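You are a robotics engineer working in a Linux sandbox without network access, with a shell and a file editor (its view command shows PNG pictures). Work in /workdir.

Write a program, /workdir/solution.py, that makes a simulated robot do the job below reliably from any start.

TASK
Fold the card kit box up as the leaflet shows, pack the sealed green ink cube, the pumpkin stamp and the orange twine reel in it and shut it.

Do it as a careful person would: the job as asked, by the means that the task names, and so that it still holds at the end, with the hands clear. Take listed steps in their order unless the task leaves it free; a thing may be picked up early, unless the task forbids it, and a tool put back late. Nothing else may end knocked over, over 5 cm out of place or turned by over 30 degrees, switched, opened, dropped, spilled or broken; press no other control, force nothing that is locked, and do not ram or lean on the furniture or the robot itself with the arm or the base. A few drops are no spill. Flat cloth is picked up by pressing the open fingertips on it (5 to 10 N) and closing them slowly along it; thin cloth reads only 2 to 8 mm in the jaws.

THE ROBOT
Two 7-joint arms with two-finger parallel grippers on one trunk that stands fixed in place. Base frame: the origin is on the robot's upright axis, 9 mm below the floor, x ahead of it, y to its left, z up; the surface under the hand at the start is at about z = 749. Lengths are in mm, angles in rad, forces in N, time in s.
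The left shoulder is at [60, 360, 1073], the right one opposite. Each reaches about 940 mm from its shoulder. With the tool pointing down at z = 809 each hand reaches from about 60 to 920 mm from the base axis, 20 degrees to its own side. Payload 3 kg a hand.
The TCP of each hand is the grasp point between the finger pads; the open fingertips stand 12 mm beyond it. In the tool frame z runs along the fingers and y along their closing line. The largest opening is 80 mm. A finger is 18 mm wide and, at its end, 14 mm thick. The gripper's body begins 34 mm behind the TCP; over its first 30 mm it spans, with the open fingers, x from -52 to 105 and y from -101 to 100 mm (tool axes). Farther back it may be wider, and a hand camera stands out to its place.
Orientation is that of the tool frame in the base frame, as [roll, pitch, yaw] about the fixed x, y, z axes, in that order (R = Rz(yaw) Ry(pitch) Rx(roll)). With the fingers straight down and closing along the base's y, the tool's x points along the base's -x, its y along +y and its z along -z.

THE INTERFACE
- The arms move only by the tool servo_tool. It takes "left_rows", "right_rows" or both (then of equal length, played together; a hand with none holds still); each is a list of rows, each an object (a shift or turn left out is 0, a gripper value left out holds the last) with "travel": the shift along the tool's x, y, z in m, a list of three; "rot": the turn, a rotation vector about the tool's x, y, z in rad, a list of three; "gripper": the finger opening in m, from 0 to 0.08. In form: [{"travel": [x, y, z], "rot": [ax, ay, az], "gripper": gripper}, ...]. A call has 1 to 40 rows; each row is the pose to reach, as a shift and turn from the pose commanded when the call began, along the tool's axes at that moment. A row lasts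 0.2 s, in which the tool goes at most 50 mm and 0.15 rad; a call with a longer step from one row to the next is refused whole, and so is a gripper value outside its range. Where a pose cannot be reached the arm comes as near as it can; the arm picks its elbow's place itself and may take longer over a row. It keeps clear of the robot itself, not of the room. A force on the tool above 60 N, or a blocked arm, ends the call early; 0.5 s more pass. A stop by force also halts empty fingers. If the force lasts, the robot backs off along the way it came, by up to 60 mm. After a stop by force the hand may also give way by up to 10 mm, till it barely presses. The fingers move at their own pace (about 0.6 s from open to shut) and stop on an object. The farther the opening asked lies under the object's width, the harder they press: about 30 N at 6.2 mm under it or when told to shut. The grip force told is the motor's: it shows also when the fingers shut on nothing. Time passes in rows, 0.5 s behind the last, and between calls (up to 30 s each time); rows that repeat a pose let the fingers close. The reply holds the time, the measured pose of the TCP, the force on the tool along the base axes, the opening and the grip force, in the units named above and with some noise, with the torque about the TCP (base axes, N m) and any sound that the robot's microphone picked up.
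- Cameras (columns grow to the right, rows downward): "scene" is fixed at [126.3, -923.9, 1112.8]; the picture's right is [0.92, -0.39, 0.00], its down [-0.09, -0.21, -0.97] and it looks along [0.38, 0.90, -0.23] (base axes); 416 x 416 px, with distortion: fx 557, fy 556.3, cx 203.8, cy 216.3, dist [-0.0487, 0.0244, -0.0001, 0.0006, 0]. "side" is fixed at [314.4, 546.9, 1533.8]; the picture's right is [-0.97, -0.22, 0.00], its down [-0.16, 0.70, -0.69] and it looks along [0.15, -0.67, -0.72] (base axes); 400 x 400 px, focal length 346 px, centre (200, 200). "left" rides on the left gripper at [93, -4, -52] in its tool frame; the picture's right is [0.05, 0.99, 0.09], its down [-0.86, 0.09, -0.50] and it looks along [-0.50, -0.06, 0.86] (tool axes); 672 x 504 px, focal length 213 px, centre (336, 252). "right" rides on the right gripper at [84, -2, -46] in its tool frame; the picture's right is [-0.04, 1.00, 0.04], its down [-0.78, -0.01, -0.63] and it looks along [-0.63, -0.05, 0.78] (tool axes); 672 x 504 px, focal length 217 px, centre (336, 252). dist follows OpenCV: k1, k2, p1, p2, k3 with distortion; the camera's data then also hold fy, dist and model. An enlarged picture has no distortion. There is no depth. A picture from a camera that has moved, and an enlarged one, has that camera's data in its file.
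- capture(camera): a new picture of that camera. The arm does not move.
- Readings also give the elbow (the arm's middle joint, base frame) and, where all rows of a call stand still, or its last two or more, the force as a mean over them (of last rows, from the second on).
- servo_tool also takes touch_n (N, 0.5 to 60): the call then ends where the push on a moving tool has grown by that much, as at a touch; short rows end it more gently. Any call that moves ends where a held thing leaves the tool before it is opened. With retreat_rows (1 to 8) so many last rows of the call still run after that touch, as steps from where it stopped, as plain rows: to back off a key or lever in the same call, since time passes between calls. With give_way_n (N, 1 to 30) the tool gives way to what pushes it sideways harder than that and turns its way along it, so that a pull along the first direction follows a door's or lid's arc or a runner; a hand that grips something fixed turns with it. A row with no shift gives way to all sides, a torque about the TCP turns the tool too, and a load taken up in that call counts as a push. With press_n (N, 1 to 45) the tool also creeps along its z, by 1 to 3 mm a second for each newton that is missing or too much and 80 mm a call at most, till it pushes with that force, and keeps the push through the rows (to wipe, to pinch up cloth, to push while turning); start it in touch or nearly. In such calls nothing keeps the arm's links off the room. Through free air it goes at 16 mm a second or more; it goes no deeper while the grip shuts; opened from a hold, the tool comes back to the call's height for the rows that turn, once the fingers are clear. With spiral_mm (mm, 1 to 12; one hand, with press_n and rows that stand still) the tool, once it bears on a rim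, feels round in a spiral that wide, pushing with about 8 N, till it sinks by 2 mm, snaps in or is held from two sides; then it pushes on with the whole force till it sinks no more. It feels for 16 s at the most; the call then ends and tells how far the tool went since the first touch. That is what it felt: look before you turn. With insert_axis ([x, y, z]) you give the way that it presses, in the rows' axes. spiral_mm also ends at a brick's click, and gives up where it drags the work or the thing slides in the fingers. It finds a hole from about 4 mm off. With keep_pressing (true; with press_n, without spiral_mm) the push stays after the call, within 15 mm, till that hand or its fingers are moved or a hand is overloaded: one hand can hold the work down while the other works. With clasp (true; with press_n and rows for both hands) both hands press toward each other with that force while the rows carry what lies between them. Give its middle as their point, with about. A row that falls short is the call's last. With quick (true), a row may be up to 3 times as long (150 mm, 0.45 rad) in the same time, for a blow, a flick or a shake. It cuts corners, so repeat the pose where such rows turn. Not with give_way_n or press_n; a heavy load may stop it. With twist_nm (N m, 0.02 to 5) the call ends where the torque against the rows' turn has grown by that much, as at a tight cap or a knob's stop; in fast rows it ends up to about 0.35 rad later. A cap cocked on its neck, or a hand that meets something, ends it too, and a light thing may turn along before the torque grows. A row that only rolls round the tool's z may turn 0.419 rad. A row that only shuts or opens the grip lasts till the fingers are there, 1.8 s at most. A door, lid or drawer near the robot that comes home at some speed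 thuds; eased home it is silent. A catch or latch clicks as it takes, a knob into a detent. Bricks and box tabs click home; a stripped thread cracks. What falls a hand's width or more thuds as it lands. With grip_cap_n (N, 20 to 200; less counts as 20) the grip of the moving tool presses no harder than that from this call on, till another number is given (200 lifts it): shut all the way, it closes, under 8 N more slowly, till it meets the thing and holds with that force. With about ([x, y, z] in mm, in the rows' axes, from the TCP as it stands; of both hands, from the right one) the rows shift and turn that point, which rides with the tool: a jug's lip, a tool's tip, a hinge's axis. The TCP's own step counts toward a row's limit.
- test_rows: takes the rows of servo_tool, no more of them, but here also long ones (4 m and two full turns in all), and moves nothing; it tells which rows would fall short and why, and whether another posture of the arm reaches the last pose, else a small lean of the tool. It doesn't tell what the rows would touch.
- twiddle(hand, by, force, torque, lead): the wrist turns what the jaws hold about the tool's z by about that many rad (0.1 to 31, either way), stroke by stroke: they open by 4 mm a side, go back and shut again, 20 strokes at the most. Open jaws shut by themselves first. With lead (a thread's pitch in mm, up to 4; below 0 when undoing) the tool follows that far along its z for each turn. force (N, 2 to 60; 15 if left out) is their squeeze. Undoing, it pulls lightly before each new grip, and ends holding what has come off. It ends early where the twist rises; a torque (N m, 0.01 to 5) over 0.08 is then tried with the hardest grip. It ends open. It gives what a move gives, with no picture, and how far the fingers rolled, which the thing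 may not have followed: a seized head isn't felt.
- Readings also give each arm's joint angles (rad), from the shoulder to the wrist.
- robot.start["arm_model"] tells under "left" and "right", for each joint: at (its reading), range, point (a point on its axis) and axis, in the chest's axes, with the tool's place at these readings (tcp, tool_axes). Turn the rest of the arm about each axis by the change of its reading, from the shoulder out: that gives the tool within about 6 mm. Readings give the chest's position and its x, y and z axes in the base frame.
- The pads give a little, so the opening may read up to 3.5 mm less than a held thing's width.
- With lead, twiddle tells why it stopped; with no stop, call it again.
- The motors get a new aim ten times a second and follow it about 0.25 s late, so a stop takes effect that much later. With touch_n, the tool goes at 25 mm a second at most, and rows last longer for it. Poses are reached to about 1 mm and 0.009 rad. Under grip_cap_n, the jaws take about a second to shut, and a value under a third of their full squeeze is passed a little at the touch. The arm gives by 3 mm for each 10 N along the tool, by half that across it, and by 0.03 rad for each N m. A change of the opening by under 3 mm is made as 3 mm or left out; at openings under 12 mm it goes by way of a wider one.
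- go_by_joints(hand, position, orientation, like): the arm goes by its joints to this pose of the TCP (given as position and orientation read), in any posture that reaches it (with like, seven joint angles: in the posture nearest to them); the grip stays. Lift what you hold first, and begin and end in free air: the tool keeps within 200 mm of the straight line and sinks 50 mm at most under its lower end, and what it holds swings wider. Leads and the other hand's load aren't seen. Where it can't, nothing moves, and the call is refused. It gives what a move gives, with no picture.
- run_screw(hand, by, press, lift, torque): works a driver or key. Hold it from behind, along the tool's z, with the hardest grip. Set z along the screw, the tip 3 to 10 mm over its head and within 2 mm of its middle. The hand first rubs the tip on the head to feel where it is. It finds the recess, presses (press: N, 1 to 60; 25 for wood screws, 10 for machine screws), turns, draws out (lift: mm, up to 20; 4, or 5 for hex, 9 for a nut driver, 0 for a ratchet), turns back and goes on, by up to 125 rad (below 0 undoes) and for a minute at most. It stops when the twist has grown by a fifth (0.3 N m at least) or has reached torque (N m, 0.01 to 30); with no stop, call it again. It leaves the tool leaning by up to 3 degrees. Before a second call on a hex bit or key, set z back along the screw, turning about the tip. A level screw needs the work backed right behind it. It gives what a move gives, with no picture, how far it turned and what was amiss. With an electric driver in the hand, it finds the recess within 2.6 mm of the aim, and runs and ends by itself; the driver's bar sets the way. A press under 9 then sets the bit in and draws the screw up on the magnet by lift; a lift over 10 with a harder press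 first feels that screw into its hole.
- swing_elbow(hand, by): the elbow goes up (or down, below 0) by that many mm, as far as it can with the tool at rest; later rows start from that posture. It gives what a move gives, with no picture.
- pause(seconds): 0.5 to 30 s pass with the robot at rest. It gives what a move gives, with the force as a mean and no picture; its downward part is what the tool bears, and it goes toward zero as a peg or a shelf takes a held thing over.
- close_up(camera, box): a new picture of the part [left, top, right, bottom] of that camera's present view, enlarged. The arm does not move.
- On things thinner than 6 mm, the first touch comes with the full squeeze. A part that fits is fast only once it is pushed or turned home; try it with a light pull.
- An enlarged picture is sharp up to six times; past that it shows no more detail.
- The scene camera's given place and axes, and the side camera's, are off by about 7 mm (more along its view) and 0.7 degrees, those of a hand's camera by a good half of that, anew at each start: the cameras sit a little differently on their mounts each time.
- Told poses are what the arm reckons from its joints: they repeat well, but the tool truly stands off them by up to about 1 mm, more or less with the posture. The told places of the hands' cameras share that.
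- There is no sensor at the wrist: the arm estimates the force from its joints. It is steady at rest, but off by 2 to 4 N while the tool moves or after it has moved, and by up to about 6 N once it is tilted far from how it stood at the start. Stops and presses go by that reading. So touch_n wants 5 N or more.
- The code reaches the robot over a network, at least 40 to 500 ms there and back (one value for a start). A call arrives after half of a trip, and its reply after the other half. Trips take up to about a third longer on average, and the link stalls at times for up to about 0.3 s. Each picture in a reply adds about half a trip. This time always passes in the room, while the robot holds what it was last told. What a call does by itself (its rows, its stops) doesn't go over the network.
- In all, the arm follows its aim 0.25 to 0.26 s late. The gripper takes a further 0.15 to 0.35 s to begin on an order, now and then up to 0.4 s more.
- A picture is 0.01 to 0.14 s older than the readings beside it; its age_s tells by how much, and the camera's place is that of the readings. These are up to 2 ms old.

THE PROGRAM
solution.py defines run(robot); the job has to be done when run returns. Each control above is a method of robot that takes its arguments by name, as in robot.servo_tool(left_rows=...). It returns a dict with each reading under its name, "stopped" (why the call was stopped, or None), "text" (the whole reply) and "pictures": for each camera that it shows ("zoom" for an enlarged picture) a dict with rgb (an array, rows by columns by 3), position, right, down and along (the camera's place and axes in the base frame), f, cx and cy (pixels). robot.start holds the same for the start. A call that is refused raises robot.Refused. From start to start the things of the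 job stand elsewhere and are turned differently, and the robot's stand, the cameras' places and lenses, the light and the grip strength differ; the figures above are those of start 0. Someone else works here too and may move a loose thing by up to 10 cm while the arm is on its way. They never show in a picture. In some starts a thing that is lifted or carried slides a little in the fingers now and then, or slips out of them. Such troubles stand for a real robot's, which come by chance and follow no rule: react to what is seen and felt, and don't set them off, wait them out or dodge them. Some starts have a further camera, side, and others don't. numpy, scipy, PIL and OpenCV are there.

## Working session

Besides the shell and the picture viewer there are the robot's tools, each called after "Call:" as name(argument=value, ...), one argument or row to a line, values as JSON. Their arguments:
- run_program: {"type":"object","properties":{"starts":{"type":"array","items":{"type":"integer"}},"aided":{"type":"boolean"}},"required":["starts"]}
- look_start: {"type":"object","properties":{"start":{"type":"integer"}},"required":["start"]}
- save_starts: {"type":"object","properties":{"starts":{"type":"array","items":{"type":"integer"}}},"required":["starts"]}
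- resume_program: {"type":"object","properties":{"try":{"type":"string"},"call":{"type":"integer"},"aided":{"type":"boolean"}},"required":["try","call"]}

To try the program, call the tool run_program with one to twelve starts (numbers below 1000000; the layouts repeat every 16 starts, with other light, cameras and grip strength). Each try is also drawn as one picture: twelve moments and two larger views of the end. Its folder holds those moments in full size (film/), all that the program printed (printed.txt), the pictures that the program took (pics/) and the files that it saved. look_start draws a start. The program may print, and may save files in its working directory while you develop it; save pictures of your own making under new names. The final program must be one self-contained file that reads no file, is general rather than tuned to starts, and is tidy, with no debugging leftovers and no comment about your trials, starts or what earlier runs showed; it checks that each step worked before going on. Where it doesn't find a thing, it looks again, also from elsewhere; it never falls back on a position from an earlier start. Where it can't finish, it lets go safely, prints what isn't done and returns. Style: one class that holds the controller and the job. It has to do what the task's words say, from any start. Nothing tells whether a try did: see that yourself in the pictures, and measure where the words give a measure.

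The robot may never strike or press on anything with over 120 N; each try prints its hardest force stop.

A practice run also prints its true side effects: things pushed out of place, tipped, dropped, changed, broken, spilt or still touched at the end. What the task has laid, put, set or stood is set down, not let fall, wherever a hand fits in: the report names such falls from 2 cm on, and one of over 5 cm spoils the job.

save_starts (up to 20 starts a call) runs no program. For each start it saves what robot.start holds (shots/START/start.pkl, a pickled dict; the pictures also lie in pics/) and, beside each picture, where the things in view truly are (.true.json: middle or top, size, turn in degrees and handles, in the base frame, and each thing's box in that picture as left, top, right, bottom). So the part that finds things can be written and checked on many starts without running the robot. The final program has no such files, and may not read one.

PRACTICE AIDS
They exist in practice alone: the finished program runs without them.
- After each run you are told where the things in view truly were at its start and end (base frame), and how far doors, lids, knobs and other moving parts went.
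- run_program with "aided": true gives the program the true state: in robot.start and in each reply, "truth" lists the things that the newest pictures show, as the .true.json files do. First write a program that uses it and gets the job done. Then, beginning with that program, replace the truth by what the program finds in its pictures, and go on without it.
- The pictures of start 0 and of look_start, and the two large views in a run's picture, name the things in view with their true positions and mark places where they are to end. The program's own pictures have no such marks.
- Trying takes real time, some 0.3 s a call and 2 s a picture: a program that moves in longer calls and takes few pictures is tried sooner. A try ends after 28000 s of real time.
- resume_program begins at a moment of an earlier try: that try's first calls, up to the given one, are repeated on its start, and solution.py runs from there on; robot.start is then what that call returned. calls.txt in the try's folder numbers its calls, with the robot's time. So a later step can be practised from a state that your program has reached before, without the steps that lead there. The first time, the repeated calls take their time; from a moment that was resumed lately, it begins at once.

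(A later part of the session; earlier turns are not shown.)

```bash
cd /workdir && wc -l src/*.py && cat src/0head.py src/1motion.py
```

```text
  144 src/0head.py
  186 src/1motion.py
  283 src/2vision.py
  178 src/3slide.py
  316 src/4fold.py
  123 src/5pack.py
   90 src/6shut.py
   61 src/8main.py
   84 src/harness.py
 1465 total
"""Fold the card kit box as its leaflet shows, pack the three goods in it and shut it.

Lengths are in mm, angles in degrees, forces in N.  Waypoints are (TCP, tool axes, finger gap)
in the box's frame: its origin lies on the table under the middle of the box's floor, v points
to the lid, u to the side that is far from the robot once the blank lies at its work place.
The right hand then works at the front of the box and the left hand at its back.
"""
import re

import cv2
import numpy as np
from scipy.spatial.transform import Rotation

LEFT, RIGHT = 'left', 'right'
END = {LEFT: 1, RIGHT: -1}
SIDE = {1: 'far', -1: 'near'}
CARD = 3.0


def vec(*values):
    return np.array(values, float)


def cos(angle):
    return np.cos(np.radians(angle))


def sin(angle):
    return np.sin(np.radians(angle))


def wrap(angle, period=360):
    return (angle + period / 2) % period - period / 2


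def rx(a):
    return np.array([[1, 0, 0], [0, cos(a), -sin(a)], [0, sin(a), cos(a)]])


def ry(a):
    return np.array([[cos(a), 0, sin(a)], [0, 1, 0], [-sin(a), 0, cos(a)]])


def rz(a):
    return np.array([[cos(a), -sin(a), 0], [sin(a), cos(a), 0], [0, 0, 1]])


def facing(azimuth, lean_to=0, lean=0):
    """Tool axes, fingers down, camera toward azimuth, the wrist leaning toward lean_to."""
    return rz(lean_to) @ ry(lean) @ rz(azimuth - lean_to) @ np.diag([1.0, -1.0, -1.0])


def outward(hand, lean):
    """Tool axes with the camera and the wrist's lean toward the hand's own end of the box."""
    return facing(90 * END[hand], 90 * END[hand], lean)


def at(point, axes, gap=None, x=0, y=0, z=12):
    """The waypoint that brings the tool's point (x, y, z), by default the tips, to a point."""
    return vec(*point) - axes @ vec(x, y, z), axes, gap


def rectangle(u0, u1, v0, v1):
    return [(u0, v0), (u1, v0), (u1, v1), (u0, v1)]


def mirrored(half):
    return half + [(-u, v) for u, v in reversed(half)]


def prism(outline, low, high, cuts=1):
    """Points round the foot and the top of an upright prism, each edge cut into pieces."""
    corners = np.array(outline, float)
    ring = np.linspace(corners, np.roll(corners, -1, 0), cuts, endpoint=False).reshape(-1, 2)
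    return np.vstack([np.c_[ring, np.full(len(ring), z)] for z in (low, high)])


def pattern():
    """The blank's panels: the parent, a point on the crease, its direction, the rim's points."""
    panels = {
        'floor': (None, (0, 0), (1, 0), rectangle(-76.5, 76.5, -66.5, 66)),
        'front wall': ('floor', (0, -66.5), (-1, 0), rectangle(-78.5, 78.5, -108.5, -66.5)),
        'wall top': ('front wall', (0, -107.5), (-1, 0), rectangle(-74.5, 74.5, -114.5, -107.5)),
        'inner wall': ('wall top', (0, -114.5), (-1, 0), mirrored([(74, -114.5), (71, -154.5)])),
        'back wall': ('floor', (0, 66), (1, 0), rectangle(-77, 77, 66, 108.5)),
        'lid': ('back wall', (0, 107), (1, 0), rectangle(-73.5, 73.5, 107, 231)),
        'flap': ('lid', (0, 230.5), (1, 0), mirrored([(67.5, 230.5), (55.5, 263.5)])),
    }
    for k, name in SIDE.items():
        halves = {
            'side': ('floor', (76.5, 0), (0, -k), rectangle(76.5, 118, -64, 64)),
            'front ear': (f'{name} side', (0, -63.5), (-1, 0),
                          [(80, -63.5), (116, -63.5), (116, -96), (106, -117), (80, -117)]),
            'back ear': (f'{name} side', (0, 63.5), (1, 0),
                         [(80, 63.5), (116, 63.5), (116, 91), (106, 112), (80, 112)]),
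            'tab': ('inner wall', (0, -154.5), (-1, 0), rectangle(26, 58, -157.5, -154)),
            'wing': ('lid', (73.5, 0), (0, -k), [(73.5, 114.5), (82, 118), (93, 129.5),
                                                 (105.3, 150.5), (105.3, 212), (73.5, 224)]),
        }
        for part, (parent, (u, v), axis, outline) in halves.items():
            panels[f'{name} {part}'] = (parent, (k * u, v), axis, [(k * a, b) for a, b in outline])
    return {name: (*panel[:3], prism(panel[3], 0, CARD, 4)) for name, panel in panels.items()}


PANELS = pattern()
TRAY = prism(rectangle(-57, 57, -121, 121), 0, 0)
CELL = 4
GRID = np.dstack(np.meshgrid(np.arange(100, 1150, CELL), np.arange(-650, 900, CELL),
                             indexing='ij')).astype(float)

# Two-finger pushes on the flat blank's rim: u, v, direction, finger gap, and the lever of the
# push about the blank's centroid, which decides how sharply the blank turns as it slides.
CENTROID, GYRATION = 47j, 118
PUSHES = [(k * u, v, 90 + k * (direction - 90), gap, k * lever) for k in SIDE
          for u, v, direction, gap, lever in (
              (117, 35, 181, 80, 0), (117, -42, 179, 80, -112), (118, 0, 180, 80, -50),
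              (105.3, 181, 180, 30, 134), (0, -157.5, 90, 80, 0), (0, -157.5, 90, 80, 28),
              (0, 263.5, 270, 76, 0), (0, 263.5, 270, 76, 28))]

# The goods' usual length, width and height, and their places in the box: u, v, hand azimuth.
CUBE, STAMP, REEL = 'ink cube', 'stamp', 'twine reel'
SIZES = {CUBE: (32, 32, 22), STAMP: (44, 32, 24), REEL: (38, 38, 26)}
PLACES = {CUBE: (0, 30, (270,)), STAMP: (-39, -7, (180, 360)), REEL: (41, -4, (180, 360))}


class KitBoxJob:
    """The controller for both arms and the job that it does."""

    def __init__(self, robot):
        self.robot = robot
        self.state = robot.start
        self.arm_model = robot.start['arm_model']
        self.aim = {hand: self.measured(hand) for hand in END}
        self.origin = vec(0, 0, 740)
        self.yaw = 0.0
        self.folds = dict.fromkeys(PANELS, 0.0)
        self.locked = {}
        self.packed = set()
        self.clicks = 0
        self.white = {}
        self.mount = {hand: np.zeros(6) for hand in END}
        self.tray = None
        self.clearance = {}

    # ------------------------------------------------------------------ moving

    def measured(self, hand):
        axes = Rotation.from_euler('xyz', self.state[f'{hand}_orientation']).as_matrix()
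        return vec(*self.state[f'{hand}_position']), axes

    def pose(self, hand, measured=False):
        """A hand's commanded or measured pose in the box's frame."""
        position, axes = self.measured(hand) if measured else self.aim[hand]
        return rz(-self.yaw) @ (position - self.origin), rz(-self.yaw) @ axes

    def in_base(self, waypoint):
        return self.origin + rz(self.yaw) @ waypoint[0], rz(self.yaw) @ waypoint[1]

    def over(self, x, y, height, azimuth, gap=None):
        """The waypoint with the fingertips straight over a base-frame spot on the table."""
        spot = rz(-self.yaw) @ vec(x - self.origin[0], y - self.origin[1], height)
        return at(spot, facing(azimuth - self.yaw), gap)

    def shifted(self, hand, du=0, dv=0, dz=0, gap=None):
        position, axes = self.pose(hand)
        return position + (du, dv, dz), axes, gap

    def force(self, hand):
        return rz(-self.yaw) @ self.state[f'{hand}_wrist_force']

    def gap(self, hand):
        return self.state[f'{hand}_finger_gap']

    def interpolate(self, waypoints, speed):
        """Cut the ways into steps of one row each; the hands reach their waypoints together."""
        paths = {hand: [self.shifted(hand)] for hand in waypoints}
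        for i in range(max(map(len, waypoints.values()))):
            legs = []
            for hand, points in waypoints.items():
                position, axes, gap = points[min(i, len(points) - 1)]
                begin, turned, _ = paths[hand][-1]
                turn = Rotation.from_matrix(turned.T @ axes).as_rotvec()
                legs.append((hand, begin, turned, position - begin, turn, gap))
            count = 1 + int(max(max(np.linalg.norm(leg[3]) / (speed * 0.2),
                                    np.linalg.norm(leg[4]) / 0.14) for leg in legs))
            for hand, begin, turned, shift, turn, gap in legs:
                for share in np.arange(1, count + 1) / count:
                    axes = turned @ Rotation.from_rotvec(turn * share).as_matrix()
                    paths[hand].append((begin + shift * share, axes, gap))
        return {hand: path[1:] for hand, path in paths.items()}

    def play(self, paths, options):
        """Send one call's rows; gives why the hands did not get to their end, or None."""
        rows = {f'{hand}_rows': [] for hand in paths}
        for hand, path in paths.items():
            begin, turned = self.pose(hand)
            for position, axes, gap in path:
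                rows[f'{hand}_rows'].append({
                    'travel': list(turned.T @ (position - begin) / 1000),
                    'rot': list(Rotation.from_matrix(turned.T @ axes).as_rotvec()),
                    **({} if gap is None else {'gripper': gap / 1000})})
        self.state = self.robot.servo_tool(**rows, **options)
        self.aim.update({hand: self.in_base(path[-1]) for hand, path in paths.items()})
        self.clicks += self.state['text'].partition('heard:')[2].split('\n')[0].count('click')
        if 'out of reach' in self.state['text']:
            return 'a pose was out of reach'
        return self.state['stopped']

    def move(self, left=(), right=(), speed=200, rest=0, **options):
        """Lead the hands through their waypoints.  Tells whether a touch ended the move.

        Card that springs out of the fingers stops the robot too; then both hands carry on.
        """
        waypoints = {hand: points for hand, points in ((LEFT, left), (RIGHT, right)) if points}
        paths = {hand: path + path[-1:] * rest
                 for hand, path in self.interpolate(waypoints, speed).items()}
        while any(paths.values()):
            stop = self.play({hand: path[:40] for hand, path in paths.items()}, options)
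            if not stop:
                paths = {hand: path[40:] for hand, path in paths.items()}
                continue
            holders = {hand: [self.shifted(hand)] for hand in END if hand not in paths}
            self.aim = {hand: self.measured(hand) for hand in END}
            if 'as much as was asked' in self.state['text']:
                return True
            if 'held thing left' not in stop:
                raise RuntimeError(stop)
            if holders:
                self.move(**holders, speed=20)
            row = max(int(re.search(r'\d+', stop + ' 1')[0]), 1)
            paths = self.interpolate({hand: path[row - 1:] or path[-1:]
                                      for hand, path in paths.items()}, speed)
        return False

    def go(self, hand, *waypoints, **options):
        return self.move(**{hand: waypoints}, **options)

    def kinematics(self, hand, joints):
        """The TCP, the tool's axes and the Jacobian for seven joint angles."""
        model = self.arm_model[hand]
        turn, shift, lines = np.eye(3), vec(*self.state['chest position']), []
        for axis, point, angle in zip(np.array(model['axis']), np.array(model['point']),
                                      joints - model['at']):
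            lines.append((turn @ axis, turn @ point + shift))
            step = Rotation.from_rotvec(axis * angle).as_matrix()
            turn, shift = turn @ step, shift + turn @ (point - step @ point)
        tcp = turn @ model['tcp'] + shift
        jacobian = np.array([np.r_[np.cross(a, tcp - p) / 300, a] for a, p in lines]).T
        return tcp, turn @ np.transpose(model['tool_axes']), jacobian

    def posture_for(self, hand, position, axes, roll):
        """Joint angles that reach a pose with the forearm rolled so far, or None."""
        low, high = np.transpose(self.arm_model[hand]['range'])
        for wrist in (-0.8, -2.6, 1.0):
            joints = vec(0, 0.8, 0.6, 2, roll, 0.6, wrist)
            for _ in range(60):
                tcp, turned, jacobian = self.kinematics(hand, joints)
                miss = np.r_[(position - tcp) / 300,
                             Rotation.from_matrix(axes @ turned.T).as_rotvec()]
                if np.linalg.norm(miss) < 1e-3:
                    return joints
                jacobian[:, 4] = 0
                step = jacobian.T @ np.linalg.solve(jacobian @ jacobian.T + 1e-4 * np.eye(6), miss)
                joints = np.clip(joints + step * min(1, 0.4 / abs(step).max()), low, high)
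        return None

    def travel(self, hand, waypoint, roll=-0.9):
        """Go through free air by the joints, ending with the elbow out, clear of the other arm."""
        position, axes = self.in_base(waypoint)
        posture = {}
        for share in (1, 0.7, 0.4):
            joints = self.posture_for(hand, position, axes, roll * share)
            if joints is not None:
                posture['like'] = list(joints)
                break
        self.state = self.robot.go_by_joints(
            hand=hand, position=list(position),
            orientation=list(Rotation.from_matrix(axes).as_euler('xyz')), **posture)
        self.aim[hand] = position, axes
        if self.state['stopped']:
            self.aim = {hand: self.measured(hand) for hand in END}
            raise RuntimeError(self.state['stopped'])

    def inward(self, hand):
        """The level direction from a hand to its shoulder."""
        way = rz(-self.yaw) @ (self.arm_model[hand]['point'][0] - self.aim[hand][0]) * (1, 1, 0)
        return way / np.linalg.norm(way)

    def press(self, hand, waypoint, newtons):
        """Press straight down with a force, at the waypoint where the fingertips just touch.

        The arm gives both upward and away from its shoulder, which the aim makes up for.
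        """
        position, axes, gap = waypoint
        self.go(hand, (position + (0, 0, 8), axes, gap))
        wanted, inward = self.force(hand) + (0, 0, newtons), self.inward(hand)
        self.go(hand, waypoint, (position + newtons * (0.1 * inward - (0, 0, 0.4)), axes, gap),
                speed=20)
        excess = self.force(hand) - wanted
        if np.linalg.norm(excess) > 4:
            mend = excess * (0.2, 0.2, 0.45) - 0.1 * inward * excess[2]
            self.go(hand, self.shifted(hand, *np.clip(mend, -8, 8)), speed=10)

    def release(self, hand, *onward):
        """Take a hand's push off without dragging what it holds, lift it and go on."""
        position, axes = self.pose(hand, measured=True)[0], self.pose(hand)[1]
        self.go(hand, (position, axes, None), (position + (0, 0, 8), axes, None), speed=60)
        if onward:
            self.go(hand, *onward)

    def feel(self, hand, waypoint):
        """Ease the fingers down a little past a waypoint; gives how far over it they rest."""
        self.go(hand, (waypoint[0] - (0, 0, 2), *waypoint[1:]), speed=8)
        return self.pose(hand, measured=True)[0][2] - waypoint[0][2]

    def stand_by(self, expected=None, behind=235):
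        """Lift the hands to their look-outs before and behind the box, and look at it."""
        lookouts = {LEFT: at((0, behind, 150), outward(LEFT, 0), 80),
                    RIGHT: at((0, -75, 120), outward(RIGHT, 5), 80)}
        self.move(**{hand: [point] for hand, point in lookouts.items()}, speed=240)
        for hand, point in lookouts.items():
            self.aim[hand] = self.measured(hand)
            if not -1.3 < self.state[f'{hand}_joint angles'][4] < -0.6:
                self.travel(hand, point)
        self.locate(expected)

    def require(self, name, low, high=180):
        if not low <= self.folds[name] <= high:
            raise RuntimeError(f'the {name} stands at {self.folds[name]:.0f} degrees')
```

```bash
cd /workdir && cat src/4fold.py
```

```text
    # ------------------------------------------------------------------ folding

    def hold_floor(self, hand, newtons, v=40):
        """Pin the blank to the table, v from its floor's middle toward the hand's own end."""
        axes = outward(hand, 12)
        self.go(hand, at((0, v * END[hand], 70), axes, 60))
        self.press(hand, at((0, v * END[hand], CARD + 1.8), axes), newtons)

    def hold_wall(self, newtons, lean=18):
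        """Pin the box to the table with the right hand on top of its front wall."""
        axes = outward(RIGHT, lean)
        self.go(RIGHT, at((0, -68, 75), axes, 70, x=-3))
        self.press(RIGHT, at((0, -68, 44.5), axes, x=-2.5), newtons)

    @staticmethod
    def arc(point, centre, radius, lift, angles):
        return [point(centre + radius * cos(a), lift + radius * sin(a)) for a in angles]

    def pry(self, hand, point, length, angle, newtons=16):
        """Lift a panel that lies at a low angle by a pad's friction on its edge.

        point(w, z) puts the pad's lower corner w from the crease.  A lift that slips off still
        leaves the edge higher for the next.  The pad ends low before the raised edge.  Gives how
        far the crease gave way to the push.
        """
        self.go(hand, point(length + 7, 60), speed=240)
        away = point(length + 8, 0)[0] - point(length + 7, 0)[0]
        rise, give = max(-0.3 * away @ self.inward(hand), 0), 0
        for sink in (0.3, 1, 1.7) if angle < 15 else ():
            self.go(hand, point(length + 7, 8))
            height = self.feel(hand, point(length + 7, 0)) - sink
            if height > 2.6:
                raise RuntimeError('a finger came down on the card')
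            self.go(hand, point(length + 7, height), point(length + 4, height), speed=15)
            unloaded, depth, lack = self.force(hand), 0, newtons
            while lack > 2 and depth < 12:
                depth += min(5, lack / 2)
                self.go(hand, point(length - depth, height - rise * min(depth, 8)), speed=15)
                lack = newtons - (self.force(hand) - unloaded) @ away
            give = max(7 - depth, -5)
            self.go(hand, *self.arc(point, give, length - 7, 0, (12, 24, 36, 45)), speed=24, rest=1)
            loaded = self.force(hand)
            self.go(hand, point(length + 3, 20), speed=60)
            if (loaded - self.force(hand)) @ away > newtons / 3:
                break
        self.go(hand, point(length + 5, 12), point(length + 5, 5), speed=60)
        return give

    def fold_side(self, k):
        """Fold a side up: the near one with the right hand, the far one with the left."""
        def point(w, z, gap=74):
            return at((k * (76.5 + w), 45 * END[hand], z), ry(4.5 * k) @ outward(hand, 0), gap,
                      y=gap / 2)

        hand, holder = (LEFT, RIGHT)[::k]
        name = f'{SIDE[k]} side'
        self.hold_floor(holder, 38)
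        give = self.pry(hand, point, 41.5, self.folds[name])
        self.go(hand, *self.arc(point, give, 37, -3, (20, 32, 45, 60)), point(give + 3.5, 29, 50),
                point(give - 12, 27, 50), speed=40, rest=8)
        self.go(hand, point(26, 32, 50), point(28, 70, 50))
        self.release(holder, self.shifted(holder, dz=80))
        self.stand_by({name: 57})
        self.require(name, 45)

    def fold_ears(self, hand):
        """Fold in the two ears at a hand's own end of the box."""
        def point(u, v, z, tilt=0):
            return at((k * u, END[hand] * v, z), ry(-tilt * (k > 0)) @ outward(hand, 10), 0)

        holder, end = (RIGHT, 'back') if hand == LEFT else (LEFT, 'front')
        names = {k: f'{SIDE[k]} {end} ear' for k in SIDE}
        self.hold_floor(holder, 28)
        for k, name in names.items():
            if self.folds[name] < 45:
                self.go(hand, point(120, 92, 75, 12), point(120, 92, 22, 12), speed=240)
                self.go(hand, point(95, 100, 22, 6), point(70, 97, 25), point(52, 80, 30),
                        point(49, 63.5, 30), speed=80, rest=8)
                self.go(hand, point(40, 100, 35), point(40, 105, 75))
        self.release(holder, self.shifted(holder, dz=80))
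        self.stand_by(dict.fromkeys(names.values(), 59))
        for name in names.values():
            self.require(name, 45)

    def straddle_far_side(self):
        """Pin the floor down with one left finger, the other one outside the far side."""
        axes = ry(-6) @ outward(LEFT, 20)
        self.go(LEFT, at((10, 30, 65), axes, 80, x=8.75, y=-54))
        self.press(LEFT, at((10, 30, CARD), axes, x=8.75, y=-54), 32)

    def pull_far_side(self):
        """Close the left fingers round the one on the floor till the far side stands upright."""
        position, axes = self.pose(LEFT)
        self.go(LEFT, *((position + axes @ (0, gap / 2 - 40, 0), axes, gap)
                        for gap in range(76, 55, -4)), speed=8, rest=2)

    def crease_front_wall(self):
        """Pry the front's rim up, pinch it and lead the front wall upright."""
        def point(w, z, lean=5, gap=60):
            return at((-25, -107.5 - w, z), facing(180, 270, lean), gap, y=-gap / 2)

        def held(angle, lean, gap=0):
            return at((-25, -66.5 - 41 * cos(angle), 1.5 + 41 * sin(angle)),
                      facing(180, 270, lean), gap, z=42)

        slopes = np.cumsum([self.folds[name] for name in ('front wall', 'wall top', 'inner wall')])
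        rim = sin(slopes) @ (41, 7, 42)
        low = np.clip(rim - 22, 5, 30)
        self.travel(RIGHT, point(56, 90))
        if rim < 12:
            self.pry(RIGHT, point, 49.5, 0, 12)
        self.go(RIGHT, point(53, low), speed=100)
        self.go(RIGHT, point(42, max(low, 9)), point(35, max(low, 18)),
                point(27, max(low, 25), 10), point(19, 30, 16),
                *(point(13, 30, 20, gap) for gap in (60, 50, 40, 30, 20, 10)), speed=40)
        self.go(RIGHT, held(2, 20), rest=3, grip_cap_n=20)
        if self.gap(RIGHT) < 1.2:
            raise RuntimeError('the front wall is not between the fingers')
        self.go(RIGHT, *(held(*step) for step in ((15, 20), (30, 20), (45, 20), (60, 17),
                                                  (75, 14), (93, 12))), speed=40, rest=10)
        self.go(RIGHT, held(83, 14, 40), speed=60, rest=2)
        self.go(RIGHT, self.shifted(RIGHT, 0, -30, 35, 80))

    def roll_inner_wall(self):
        """One right finger holds the near side while the other rolls the wall over the ears."""
        def point(u, d, z, turn=0, tilt=24, lean=16):
            axes = rz(turn) @ ry(-tilt) @ outward(RIGHT, lean)
            position = at((0, d - 66.5, z), axes, y=-40)[0]
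            position[0] = at((u, 0, 0), axes, y=40)[0][0]
            return position, axes, 80

        self.go(RIGHT, point(-114, -75, 100), point(-114, -72, 54), speed=150)
        self.go(RIGHT, point(-114, -34, 58, -10), point(-114, -13, 58, -17), speed=60)
        self.go(RIGHT, point(-79, -11, 58, -17), point(-78.5, 0, 60, -12), speed=50)
        self.go(RIGHT, point(-78.5, 14, 61, -4, 24, 14), point(-78, 30, 55, 0, 20, 10),
                point(-78, 40, 46, 0, 14, 7), point(-78, 42, 36, 0, 8, 4), speed=40)

    def lock_inner_wall(self):
        """Straddle the rolled wall, squeeze it flat and push it down till both tabs click."""
        def inner(d, z, turn=90, tilt=0, gap=80):
            return at((2, d - 66.5, z), rz(turn) @ ry(tilt) @ facing(270), gap, y=-gap / 2)

        def astride(z, gap):
            return at((2, -63, z), facing(360), gap)

        self.clicks = 0
        self.hold_floor(LEFT, 22, 160)
        self.go(RIGHT, inner(42, 36, 0, 10), inner(37, 35, 45, 11), inner(30, 34, 90, 9))
        self.go(RIGHT, *(inner(30, 34, gap=gap) for gap in range(80, 31, -4)), rest=2)
        self.go(RIGHT, inner(26, 10, gap=28), speed=30)
        self.release(LEFT, self.shifted(LEFT, dz=80))
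        self.origin += rz(self.yaw) @ (0, 8.5, 0)
        for _ in range(3):
            self.go(RIGHT, self.shifted(RIGHT, gap=28), astride(10, 28), speed=30)
            self.go(RIGHT, astride(10, 0), rest=4, grip_cap_n=200)
            self.go(RIGHT, astride(-7, 0), speed=20, grip_cap_n=20)
            self.go(RIGHT, (self.pose(RIGHT, measured=True)[0], facing(360), 0), speed=60)
            if self.clicks >= 2:
                break
        self.go(RIGHT, self.shifted(RIGHT, gap=40), rest=3)
        self.go(RIGHT, astride(70, 40))
        if self.clicks < 2:
            raise RuntimeError('the tabs did not click into their slots')

    def fold_front(self):
        """Fold the front wall up, roll the inner wall over the ears and lock it."""
        self.straddle_far_side()
        if self.folds['front wall'] < 38:
            self.crease_front_wall()
        self.pull_far_side()
        self.folds.update({'far side': 88, 'far front ear': 80, 'near side': 56})
        self.locate({'front wall': 43, 'wall top': 22}, hands=[RIGHT])
        self.require('front wall', 30)
        self.roll_inner_wall()
        self.release(LEFT, self.shifted(LEFT, 10, 10, 70))
        self.lock_inner_wall()
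        locked = {'front wall': 90, 'wall top': 80, 'inner wall': 99, 'far side': 88,
                  'near side': 88, 'far front ear': 90, 'near front ear': 90}
        self.folds.update(locked)
        self.stand_by({'front wall': 90, 'far side': 88, 'near side': 88})
        for name in ('front wall', 'far side', 'near side'):
            self.require(name, 78)
        self.locked = locked
        self.folds.update(locked)

    def carry_box(self):
        """If the box is off its work place, slide it there by its front wall."""
        def astride(z, gap):
            return at((0, -63, z), facing(360), gap)

        goal = self.work_place()
        if self.misplacement(complex(*self.origin[:2]), np.radians(self.yaw), goal) < 9:
            return
        self.go(RIGHT, astride(70, 40), astride(22, 40))
        self.go(RIGHT, astride(22, 0), rest=3, grip_cap_n=20)
        if self.gap(RIGHT) < 6:
            raise RuntimeError('the front wall is not between the fingers')
        self.origin[:2], self.yaw = (goal.real, goal.imag), 0
        self.go(RIGHT, self.shifted(RIGHT, dz=1), astride(23, 0), astride(22, 0), speed=100)
        self.go(RIGHT, astride(22, 40), rest=3)
        self.go(RIGHT, astride(70, 40))
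        self.stand_by()

    def tuck_back_ears(self):
        """Bend the back ears far over, so that they rest square and clear of the back wall."""
        def point(angle):
            return at((k * (75 - 44 * sin(angle)), 63.5 + 44 * cos(angle) + 9 * sin(angle), 24),
                      axes)

        axes = outward(LEFT, 10)
        self.carry_box()
        self.hold_wall(28)
        for k in SIDE:
            self.go(LEFT, at((70 * k, 115, 70), axes, 0), at((70 * k, 115, 24), axes))
            self.go(LEFT, *map(point, (70, 90, 110, 130, 145)), speed=60, rest=5)
            self.go(LEFT, point(110), point(80), at((30 * k, 95, 70), axes))
        self.release(RIGHT)
        self.stand_by({'far back ear': 88, 'near back ear': 88})
        for k in SIDE:
            self.require(f'{SIDE[k]} back ear', 72)

    def crease_back_wall(self):
        """Pry the lid's flap up as a handle, and lead the back wall upright and down again."""
        def point(w, z, gap=74, lean=None):
            if lean is None:
                lean = 4.5 if w > 39 else min(4.5, 5.3 - 0.82 * z)
            return at((0, 230.5 + w, z), facing(180, 90, lean), gap, y=gap / 2)

        def held(angle, gap=0):
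            return at((0, give + 66 + 164.5 * cos(angle), 20.5 + 164.5 * sin(angle)), facing(180),
                      gap)

        self.hold_wall(36)
        self.travel(LEFT, point(42, 90))
        give = self.pry(LEFT, point, 33.5, self.folds['flap'])
        self.go(LEFT, *self.arc(point, give, 30, -3, (15, 30, 45, 60)), point(give + 2, 22),
                speed=40)
        self.go(LEFT, *(point(give + 2, 22, *step) for step in
                        ((60, -11), (45, -8), (30, -5), (20, -2), (10, 0))), speed=60, rest=1)
        self.go(LEFT, held(0), rest=3, grip_cap_n=20)
        if self.gap(LEFT) < 1.2:
            raise RuntimeError('the flap is not between the fingers')
        self.go(LEFT, *map(held, range(10, 91, 10)), speed=150)
        self.go(LEFT, *map(held, range(80, 9, -10)), speed=150)
        self.go(LEFT, held(1.5), held(1.5, 40), speed=40, rest=3)
        self.go(LEFT, at((0, 245, 70), facing(180), 50))
        self.release(RIGHT)
        self.stand_by({'back wall': 7, 'flap': 37})
        self.require('flap', 18)

    def fold_flap(self):
        """Bend the flap right over, so that it rests square to the lid."""
        def point(w, z):
            return at((0, 230.5 + w, z), outward(LEFT, 10), 50, x=-8.75)

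        self.go(LEFT, point(40, 70), point(40, 9), speed=240)
        self.go(LEFT, point(22, 14), point(3, 21),
                *self.arc(point, 0, 21, 1, (105, 125, 145, 160, 175)), speed=40, rest=5)
        self.go(LEFT, point(-10, 22), point(23, 35), point(30, 70))

    def fold_wing(self, k):
        """Bend a wing only square: it springs half back and later holds the lid by friction."""
        def point(w, z):
            lean = np.clip(max((z - 20) * 0.5, (18 - w) * 0.8), 0, 15)
            return at((k * (73.5 + w), 204, z), ry(4.5 * k) @ outward(LEFT, lean), 74, y=37 * k)

        give = self.pry(LEFT, point, 31.5, self.folds[f'{SIDE[k]} wing'])
        self.go(LEFT, *self.arc(point, give, 28, -3, (15, 30, 45, 60)), point(give + 3, 21),
                point(give - 2, 21), speed=40, rest=2)
        self.go(LEFT, point(28, 28), point(28, 70))

    def fold_lid_rims(self):
        """Fold the flap and the wings in while the right hand pins the lid to the table."""
        axes = outward(RIGHT, 18)
        self.go(RIGHT, at((0, 128, 75), axes, 60, x=8.75))
        self.press(RIGHT, at((0, 128, CARD), axes, x=8.75), 40)
        if self.folds['flap'] < 75:
            self.fold_flap()
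        for k in SIDE:
            if self.folds[f'{SIDE[k]} wing'] < 32:
                self.fold_wing(k)
        self.go(LEFT, at((0, 240, 100), outward(LEFT, 5)))
        self.release(RIGHT, self.shifted(RIGHT, 0, -10, 90))
        self.stand_by({'back wall': 9, 'flap': 92, 'far wing': 44, 'near wing': 44}, behind=150)
        self.require('flap', 75)
        for k in SIDE:
            self.require(f'{SIDE[k]} wing', 32)

    @staticmethod
    def on_lid(wall, lid, d, lean):
        """The left fingertips on the lid's outside, d from its crease, at the given folds."""
        slope = wall + lid
        off = 1.5 + max(0, 17.5 * sin(slope + lean - 180))
        return at((0, 66 + 41 * cos(wall) + d * cos(slope) + off * sin(slope),
                   1.5 + 41 * sin(wall) + d * sin(slope) - off * cos(slope)),
                  outward(LEFT, lean), 70, x=-8.75)

    def raise_lid(self):
        """Push the lid up from behind till the back wall stands, and let it rest open."""
        def point(angle, radius, lean):
            return at((0, 66 + radius * cos(angle), 1.5 + radius * sin(angle)),
                      outward(LEFT, lean), 70, x=-8.75)

        self.hold_wall(34)
        self.go(LEFT, point(20, 196, 15), point(2, 180, 15))
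        self.go(LEFT, point(2, 166, 15), point(8, 162, 20), point(20, 160, 28), speed=60)
        self.go(LEFT, *(self.on_lid(*step) for step in (
            (22, 18, 105, 40), (40, 30, 80, 42), (60, 35, 55, 40), (80, 35, 40, 35),
            (97, 30, 35, 30))), speed=80, rest=8)
        self.go(LEFT, self.on_lid(60, 25, 45, 40), self.on_lid(30, 20, 70, 42),
                at((0, 200, 90), outward(LEFT, 25)))
        self.release(RIGHT)
        self.folds['lid'] = 18
        self.stand_by({'back wall': 45})
        self.require('back wall', 30)
```

```bash
cd /workdir && cat src/3slide.py src/6shut.py src/8main.py
```

```text
    # ------------------------------------------------------------------ laying out the blank

    def shoulder(self, hand):
        return complex(*self.arm_model[hand]['point'][0][:2])

    def centroid(self):
        return complex(*self.origin[:2]) + CENTROID * np.exp(1j * np.radians(self.yaw))

    def work_place(self):
        """The spot for the box's floor that leaves both hands room and lies in their reach."""
        spots = np.add.outer(np.arange(470, 561, 2), 1j * np.arange(90, 331, 2)).reshape(-1, 1)
        front = np.linspace(-80, 80, 9) - (52j if self.locked else 152j)
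        far, near = 100 + 1j * np.arange(-120, 310, 20), -100 + 1j * np.arange(-60, 220, 20)
        lack = sum(weight * np.maximum(need - self.room(kind, spots + rim).min(1), 0)
                   for kind, rim, need, weight in (('tray', front, 40, 5), ('tall', far, 92, 4),
                                                   ('rim', near, 45, 2)))
        spots = spots.ravel()
        farthest = spots + (128j if self.locked else 20j)
        lack += 3 * np.maximum(abs(farthest - self.shoulder(RIGHT)) - 810, 0)
        return spots[np.argmin(lack + abs(spots.real - 525) + 0.2 * abs(spots.imag - 130))]

    @staticmethod
    def slid(push, length):
        """The shift of the blank's origin (in its own frame) and its turn (rad) under a push."""
        direction, lever = np.exp(1j * np.radians(push[2])), push[4] or 1e-6
        turn = length * lever / (GYRATION ** 2 + lever ** 2)
        pole = CENTROID + 1j * direction * GYRATION ** 2 / lever
        return pole * (1 - np.exp(1j * turn)), turn

    @staticmethod
    def misplacement(spot, yaw, goal):
        """How far a pose of the blank is from the work place, counted in mm."""
        return np.sqrt((spot - goal).real ** 2 + (0.6 * ((spot - goal).imag - 5)) ** 2
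                       + (130 * wrap(yaw, 2 * np.pi)) ** 2)

    def plan_pushes(self, goal):
        """A beam search for few pushes that bring the blank to the goal; gives (push, length)s."""
        corners = np.vstack([panel[3] for panel in PANELS.values()])[:, :2]
        rim = np.unique(prism(corners[self.hull(corners)], 0, 0, 2) @ (1, 1j, 0))
        lengths = np.round(np.cumsum(np.linspace(3, 12, 40)))
        spot, yaw = np.array([complex(*self.origin[:2])]), np.radians([self.yaw])
        needs = {kind: min(12, self.room(kind, spot + rim * np.exp(1j * yaw)).min() - 2)
                 for kind in ('tray', 'tall')}
        beam, finished = [(0, 0, spot[0], yaw[0], [])], []
        for _ in range(6):
            _, cost, spot, yaw = (np.array([node[i] for node in beam])[:, None] for i in range(4))
            best = {}
            for push in PUSHES:
                shift, turn = self.slid(push, lengths)
                spots, yaws = spot + shift * np.exp(1j * yaw), yaw + turn
                turned = np.exp(1j * yaws)
                outline = spots[..., None] + rim * turned[..., None]
                middle = spots + CENTROID * turned
                hand = spots + turned * (complex(*push[:2]) - 18 * np.exp(1j * np.radians(push[2])))
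                across = 1j * turned * np.exp(1j * np.radians(push[2]))
                free = ((abs(turn) < 1.25) & (abs(abs(hand - self.shoulder(LEFT)) - 515) < 245)
                        & (self.room('rim', middle) > 100) & (middle.real > 400)
                        & (self.room('tall', hand) > 105) & (hand.imag < 560))
                for kind, need in needs.items():
                    free &= self.room(kind, outline).min(2) >= need
                for finger in (hand + k * across * (push[3] / 2 + 7) for k in SIDE):
                    free &= (self.room('tray', finger) > 24) & (self.room('rim', finger) > 0)
                miss = self.misplacement(spots, yaws, goal)
                spent = cost + 3 + lengths / 100
                guide = spent + 0.5 * miss + 0.5 * abs(middle - CENTROID - goal)
                for i, j in np.argwhere(np.logical_and.accumulate(free, 1)):
                    size = 6 if miss[i, j] < 40 else 25
                    key = tuple(np.round(vec(spots[i, j].real, spots[i, j].imag,
                                             130 * yaws[i, j]) / size)), size
                    if key not in best or guide[i, j] < best[key][0]:
                        best[key] = (guide[i, j], spent[i, j], spots[i, j], yaws[i, j],
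                                     beam[i][4] + [(push, lengths[j])], miss[i, j])
            beam = sorted(best.values(), key=lambda node: node[0])[:200]
            finished += [(node[1] + max(node[5], 3), node[4]) for node in beam]
            if not beam or beam[0][5] < 4:
                break
        if not finished:
            raise RuntimeError('there is no room to slide the blank')
        return min(finished, key=lambda plan: plan[0])[1]

    def azimuth(self, hand):
        """Where a hand's camera points, counted on through the range that its wrist can turn."""
        x, y, _ = self.aim[hand][1][:, 0]
        middle = 200 - 80 * END[hand]
        return middle + wrap(np.degrees(np.arctan2(y, x)) - middle)

    def hover(self, hand, spot, height, azimuth, gap=None):
        """Bring an upright hand over a base-frame spot, turning it the way its wrist allows."""
        x, y, z = self.aim[hand][0]
        halfway = (vec(x, y, z - self.origin[2] - 12, self.azimuth(hand))
                   + (spot.real, spot.imag, height, azimuth)) / 2
        self.go(hand, self.over(*halfway, gap),
                self.over(spot.real, spot.imag, height, azimuth, gap), speed=240)

    def survey(self):
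        """Find the blank and the tray from high up, and map the free part of the table."""
        for x, y in ((400, 230), (520, 300), (600, 160)):
            for hand in END:
                self.travel(hand, self.over(x, y * END[hand], 340, 180), roll=0)
            views = [self.snap(hand) for hand in END]
            if self.search_blank(views) and self.search_tray(views):
                break
        else:
            raise RuntimeError('the blank and the tray were not both found')
        self.hover(RIGHT, 400 - 350j, 280, 270)
        close = []
        for height, azimuth in ((200, 180), (150, 250), (110, 90)):
            self.hover(LEFT, self.centroid(), height, azimuth)
            close.append(self.snap(LEFT))
        spot = self.centroid()
        self.hover(LEFT, spot, 45, 90, 30)
        if not self.go(LEFT, self.over(spot.real, spot.imag, -40, 90), speed=15, touch_n=7):
            raise RuntimeError('the table was not felt')
        self.go(LEFT, self.shifted(LEFT, dz=-2), speed=8)
        self.origin[2] = self.measured(LEFT)[0][2] - 12 - CARD
        self.hover(LEFT, spot, 130, 90, 80)
        if self.calibrate(close + views) < 0.7:
            raise RuntimeError('the views of the blank do not agree')
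        self.search_tray(views)
        self.map_table(views)
        self.locate(hands=[LEFT])
        if abs(self.centroid() - spot) > 40:
            raise RuntimeError('the blank moved while the table was felt')

    def push_blank(self, push, length):
        """Push the blank's rim with two fingertips that glide just over the table."""
        def point(along, height, back=0):
            shift, turn = self.slid(push, along)
            spot = complex(*push[:2]) - (8.75 + back) * np.exp(1j * np.radians(push[2]))
            spot = shift + spot * np.exp(1j * turn)
            return at((spot.real, spot.imag, height), facing(azimuth + np.degrees(turn)), push[3])

        azimuth = push[2]
        shift, turn = self.slid(push, length)
        radial = complex(*self.in_base(point(length / 2, 0))[0][:2]) - self.shoulder(LEFT)
        easy = np.angle(radial, deg=True) + 135 - self.yaw - np.degrees(turn) / 2
        azimuth = easy + wrap(azimuth - easy, 180)
        start = complex(*self.in_base(point(0, 0, 7))[0][:2])
        self.hover(LEFT, start, 50, azimuth + self.yaw, push[3])
        self.go(LEFT, point(0, 8, 7))
        height = self.feel(LEFT, point(0, 0, 7))
        if height < 2:
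            height = max(height, -1) + 1.2
            self.go(LEFT, point(0, height, 7), point(0, height),
                    *(point(along, height) for along in np.linspace(0, length, 2 + int(length / 27))
                      [1:]), speed=50)
            self.go(LEFT, point(length, height + 3, 5), point(length, 45, 5), speed=100)
            self.origin += rz(self.yaw) @ (shift.real, shift.imag, 0)
            self.yaw += np.degrees(turn)
        else:
            self.go(LEFT, point(0, 45, 7))

    def lay_out(self):
        """Slide the blank to the work place and calibrate both hand cameras on it."""
        self.survey()
        goal = self.work_place()
        for _ in range(16):
            if self.misplacement(complex(*self.origin[:2]), np.radians(self.yaw), goal) < 9:
                break
            self.push_blank(*self.plan_pushes(goal)[0])
            self.hover(LEFT, self.centroid(), 150, np.clip(self.azimuth(LEFT), 40, 230), 80)
            self.aim[LEFT] = self.measured(LEFT)
            if abs(self.state['left_joint angles'][4]) > 0.8:
                self.travel(LEFT, self.shifted(LEFT), roll=0)
            self.locate(hands=[LEFT])
        else:
            raise RuntimeError('the blank did not come to its work place')
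        views = []
        for hand, v, height, azimuth in ((LEFT, 50, 120, 180), (LEFT, 50, 170, 20),
                                         (LEFT, 235, 150, 90), (RIGHT, 0, 170, 180),
                                         (RIGHT, -10, 110, 360), (RIGHT, -40, 120, 270)):
            spot = complex(*self.origin[:2]) + 1j * v
            self.hover(hand, spot, height, azimuth, 80)
            views.append(self.snap(hand))
        if self.calibrate(views) < 0.7:
            raise RuntimeError('the views of the blank do not agree')
        self.stand_by()

    # ------------------------------------------------------------------ shutting

    def lid_opening(self):
        return 180 - self.folds['back wall'] - self.folds['lid']

    def lower_lid(self):
        """Push the lid over with the left palm, squeeze both wings in and lower them in the box."""
        def far(u, opening, lean=0, back=0):
            axes, tilt = ry(lean) @ facing(127), rx(17 - opening)
            tcp = vec(u - (axes @ (8.75, -14, 12))[0], 35, 0)
            tcp[2] = (34 + ((72 if lean else 22, 0, 0) - tcp) @ axes[:, 2]) / axes[2, 2]
            ridge = vec(0, 66 + back - 123.5 * cos(opening), 43.8 + 123.5 * sin(opening))
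            return ridge + tilt @ tcp, tilt @ axes, 0

        def near(u, opening, lean=0):
            return at((-u, 66 - 98 * cos(opening) - 35 * sin(opening),
                       42.5 + 98 * sin(opening) - 35 * cos(opening)),
                      rx(7 - opening / 2) @ facing(180, 180, lean), 20, x=-8.75, y=-24)

        wide, aside = 53, at((-150, -140, 85), facing(215), 20)
        self.carry_box()
        self.hold_wall(25, lean=26)
        self.go(LEFT, (vec(60, 245, 120), facing(127), 0), (vec(116, 235, 90), facing(127), 0))
        self.go(LEFT, (vec(118, 112, 90), facing(127), 0), speed=100)
        self.go(LEFT, far(101, wide), speed=60)
        self.release(RIGHT, self.shifted(RIGHT, -20, -40, 28, 20), aside)
        try:
            self.folds.update({'back wall': 90, 'lid': 35})
            self.locate()
            self.move([far(101, wide)], [near(150, wide), near(104, wide)])
            self.move([far(85, wide)], [near(85, wide)], speed=30)
            for u in (69, 67, 65):
                self.move([far(u, wide, 21)], [near(u + 1, wide, 8)], speed=20)
                if (self.force(LEFT) - self.force(RIGHT))[0] > 16:
                    break
            for opening in (40, 33, 26):
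                self.move([far(u, opening, 21)], [near(u + 1, opening, 8)], speed=25)
                if (self.force(LEFT) + self.force(RIGHT))[2] > 16:
                    self.move([far(u, wide, 21)], [near(u + 1, wide, 8)], speed=40)
                    raise RuntimeError('a wing came down on a wall')
        except RuntimeError:
            self.folds.update({'back wall': 47, 'lid': 25})
            self.move([far(104, wide)], [self.shifted(RIGHT, -40)], speed=40)
            self.go(RIGHT, self.shifted(RIGHT, -30), aside)
            self.go(LEFT, far(104, wide, back=60), (vec(100, 140, 160), facing(127), 0),
                    (vec(80, 240, 160), facing(127), 0), speed=100)
            raise
        self.move([far(97, 26)], [near(100, 26, 8)], speed=30)
        self.go(LEFT, far(97, 23), speed=20)
        self.move([self.shifted(LEFT, 5, 0, 30), self.shifted(LEFT, 0, 100, 40)],
                  [self.shifted(RIGHT, -10, -30, 10), at((-110, -130, 95), facing(225))])
        self.folds.update({'back wall': 88, 'far wing': 88, 'near wing': 88})
        self.stand_by({'lid': 68, 'far wing': 88, 'near wing': 88})
        if self.lid_opening() > 35:
            raise RuntimeError('the lid sprang open again')

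    def tuck_flap(self):
        """Square the box between the hands, guide the flap behind the wall and press the lid."""
        def back(v, z):
            return at((0, v, z), outward(LEFT, 12), 80, x=-8.75)

        def front(v, z):
            return at((0, v, z), outward(RIGHT, 12), 70, x=-8.75)

        self.move([back(110, 80), back(80, 15)], [front(-95, 70), front(-82, 28)])
        self.move([back(74, 15)], [front(-64, 28)], speed=40)
        self.move([back(72, 15)], [front(-60, 28)], speed=20)
        self.origin += rz(self.yaw) @ (0, 6, 0)
        self.go(RIGHT, front(-72, 28), front(-72, 53), front(-54, 53), speed=60)
        self.go(RIGHT, front(-54, 41), speed=40)
        self.go(LEFT, back(75, 20), back(75, 70), self.on_lid(90, 60, 58, 25))
        for lid in (70, 76, 82):
            self.go(LEFT, self.on_lid(90, lid, 58, 25), speed=20)
            if self.force(LEFT)[2] > 22:
                raise RuntimeError('the flap came down on the front wall')
        self.release(RIGHT, self.shifted(RIGHT, 0, -40, 22))
        self.go(LEFT, self.on_lid(90, 94, 58, 25), speed=20, rest=5)
        self.release(LEFT)
        self.folds.update({'back wall': 90, 'flap': 90})
        self.stand_by({'lid': 90, 'far wing': 88, 'near wing': 88})

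    def shut(self):
        if self.lid_opening() > 35:
            self.lower_lid()
        self.tuck_flap()
        for k in SIDE:
            self.require(f'{SIDE[k]} wing', 70)
        if self.lid_opening() > 4:
            raise RuntimeError('the lid does not lie flush')

    # ------------------------------------------------------------------ the job

    def let_go(self):
        """Set down what is held, open the fingers and lift both hands."""
        for hand in (RIGHT, LEFT):
            self.aim[hand] = self.measured(hand)
            if self.state[f'{hand}_gripper_force'] > 10 and self.gap(hand) < 60:
                if self.gap(hand) > 19:
                    self.go(hand, self.shifted(hand, dz=10 - self.pose(hand)[0][2]), touch_n=6)
                self.go(hand, self.shifted(hand, gap=self.gap(hand) + 18), rest=3)
            self.release(hand)
        self.move(**{hand: [self.shifted(hand, dz=max(110 - self.pose(hand)[0][2], 1))]
                     for hand in END}, speed=80)

    def attempt(self, panels, step, *arguments):
        """Do a step; after a setback let go, measure the panels it works on and try again."""
        for setbacks in range(5):
            try:
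                if setbacks:
                    self.let_go()
                    if step != self.lay_out:
                        self.stand_by({name: angle for name, angle in self.folds.items()
                                       if name.endswith(panels) and name not in self.locked})
                step(*arguments)
                return True
            except (RuntimeError, self.robot.Refused) as setback:
                print(f'{step.__name__}: {setback}')
        return False

    def steps(self):
        """The leaflet's steps: their names, the panels they bend, and the calls that do them."""
        return [('laying the blank out', (), self.lay_out),
                ('folding the near side up', 'near side', self.fold_side, -1),
                ('folding the far side up', 'far side', self.fold_side, 1),
                ('folding the back ears in', 'back ear', self.fold_ears, LEFT),
                ('folding the front ears in', 'front ear', self.fold_ears, RIGHT),
                ('locking the front wall', ('front wall', 'wall top', 'inner wall', 'side'),
                 self.fold_front),
                ('squaring the back ears', 'back ear', self.tuck_back_ears),
                ('folding the back wall', ('back wall', 'flap'), self.crease_back_wall),
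                ('folding the wings and the flap', 'wing', self.fold_lid_rims),
                ('raising the lid', 'back wall', self.raise_lid),
                *((f'packing the {name}', (), self.pack, name) for name in PLACES),
                ('shutting the box', ('back wall', 'lid', 'wing'), self.shut)]

    def run(self):
        steps = self.steps()
        while steps and self.attempt(*steps[0][1:]):
            del steps[0]
        if not steps:
            print('The box is folded, packed and shut.')
            return
        try:
            self.let_go()
        except (RuntimeError, self.robot.Refused) as setback:
            print(f'let_go: {setback}')
        print('Not done: ' + ', '.join(step[0] for step in steps) + '.')


def run(robot):
    KitBoxJob(robot).run()
```

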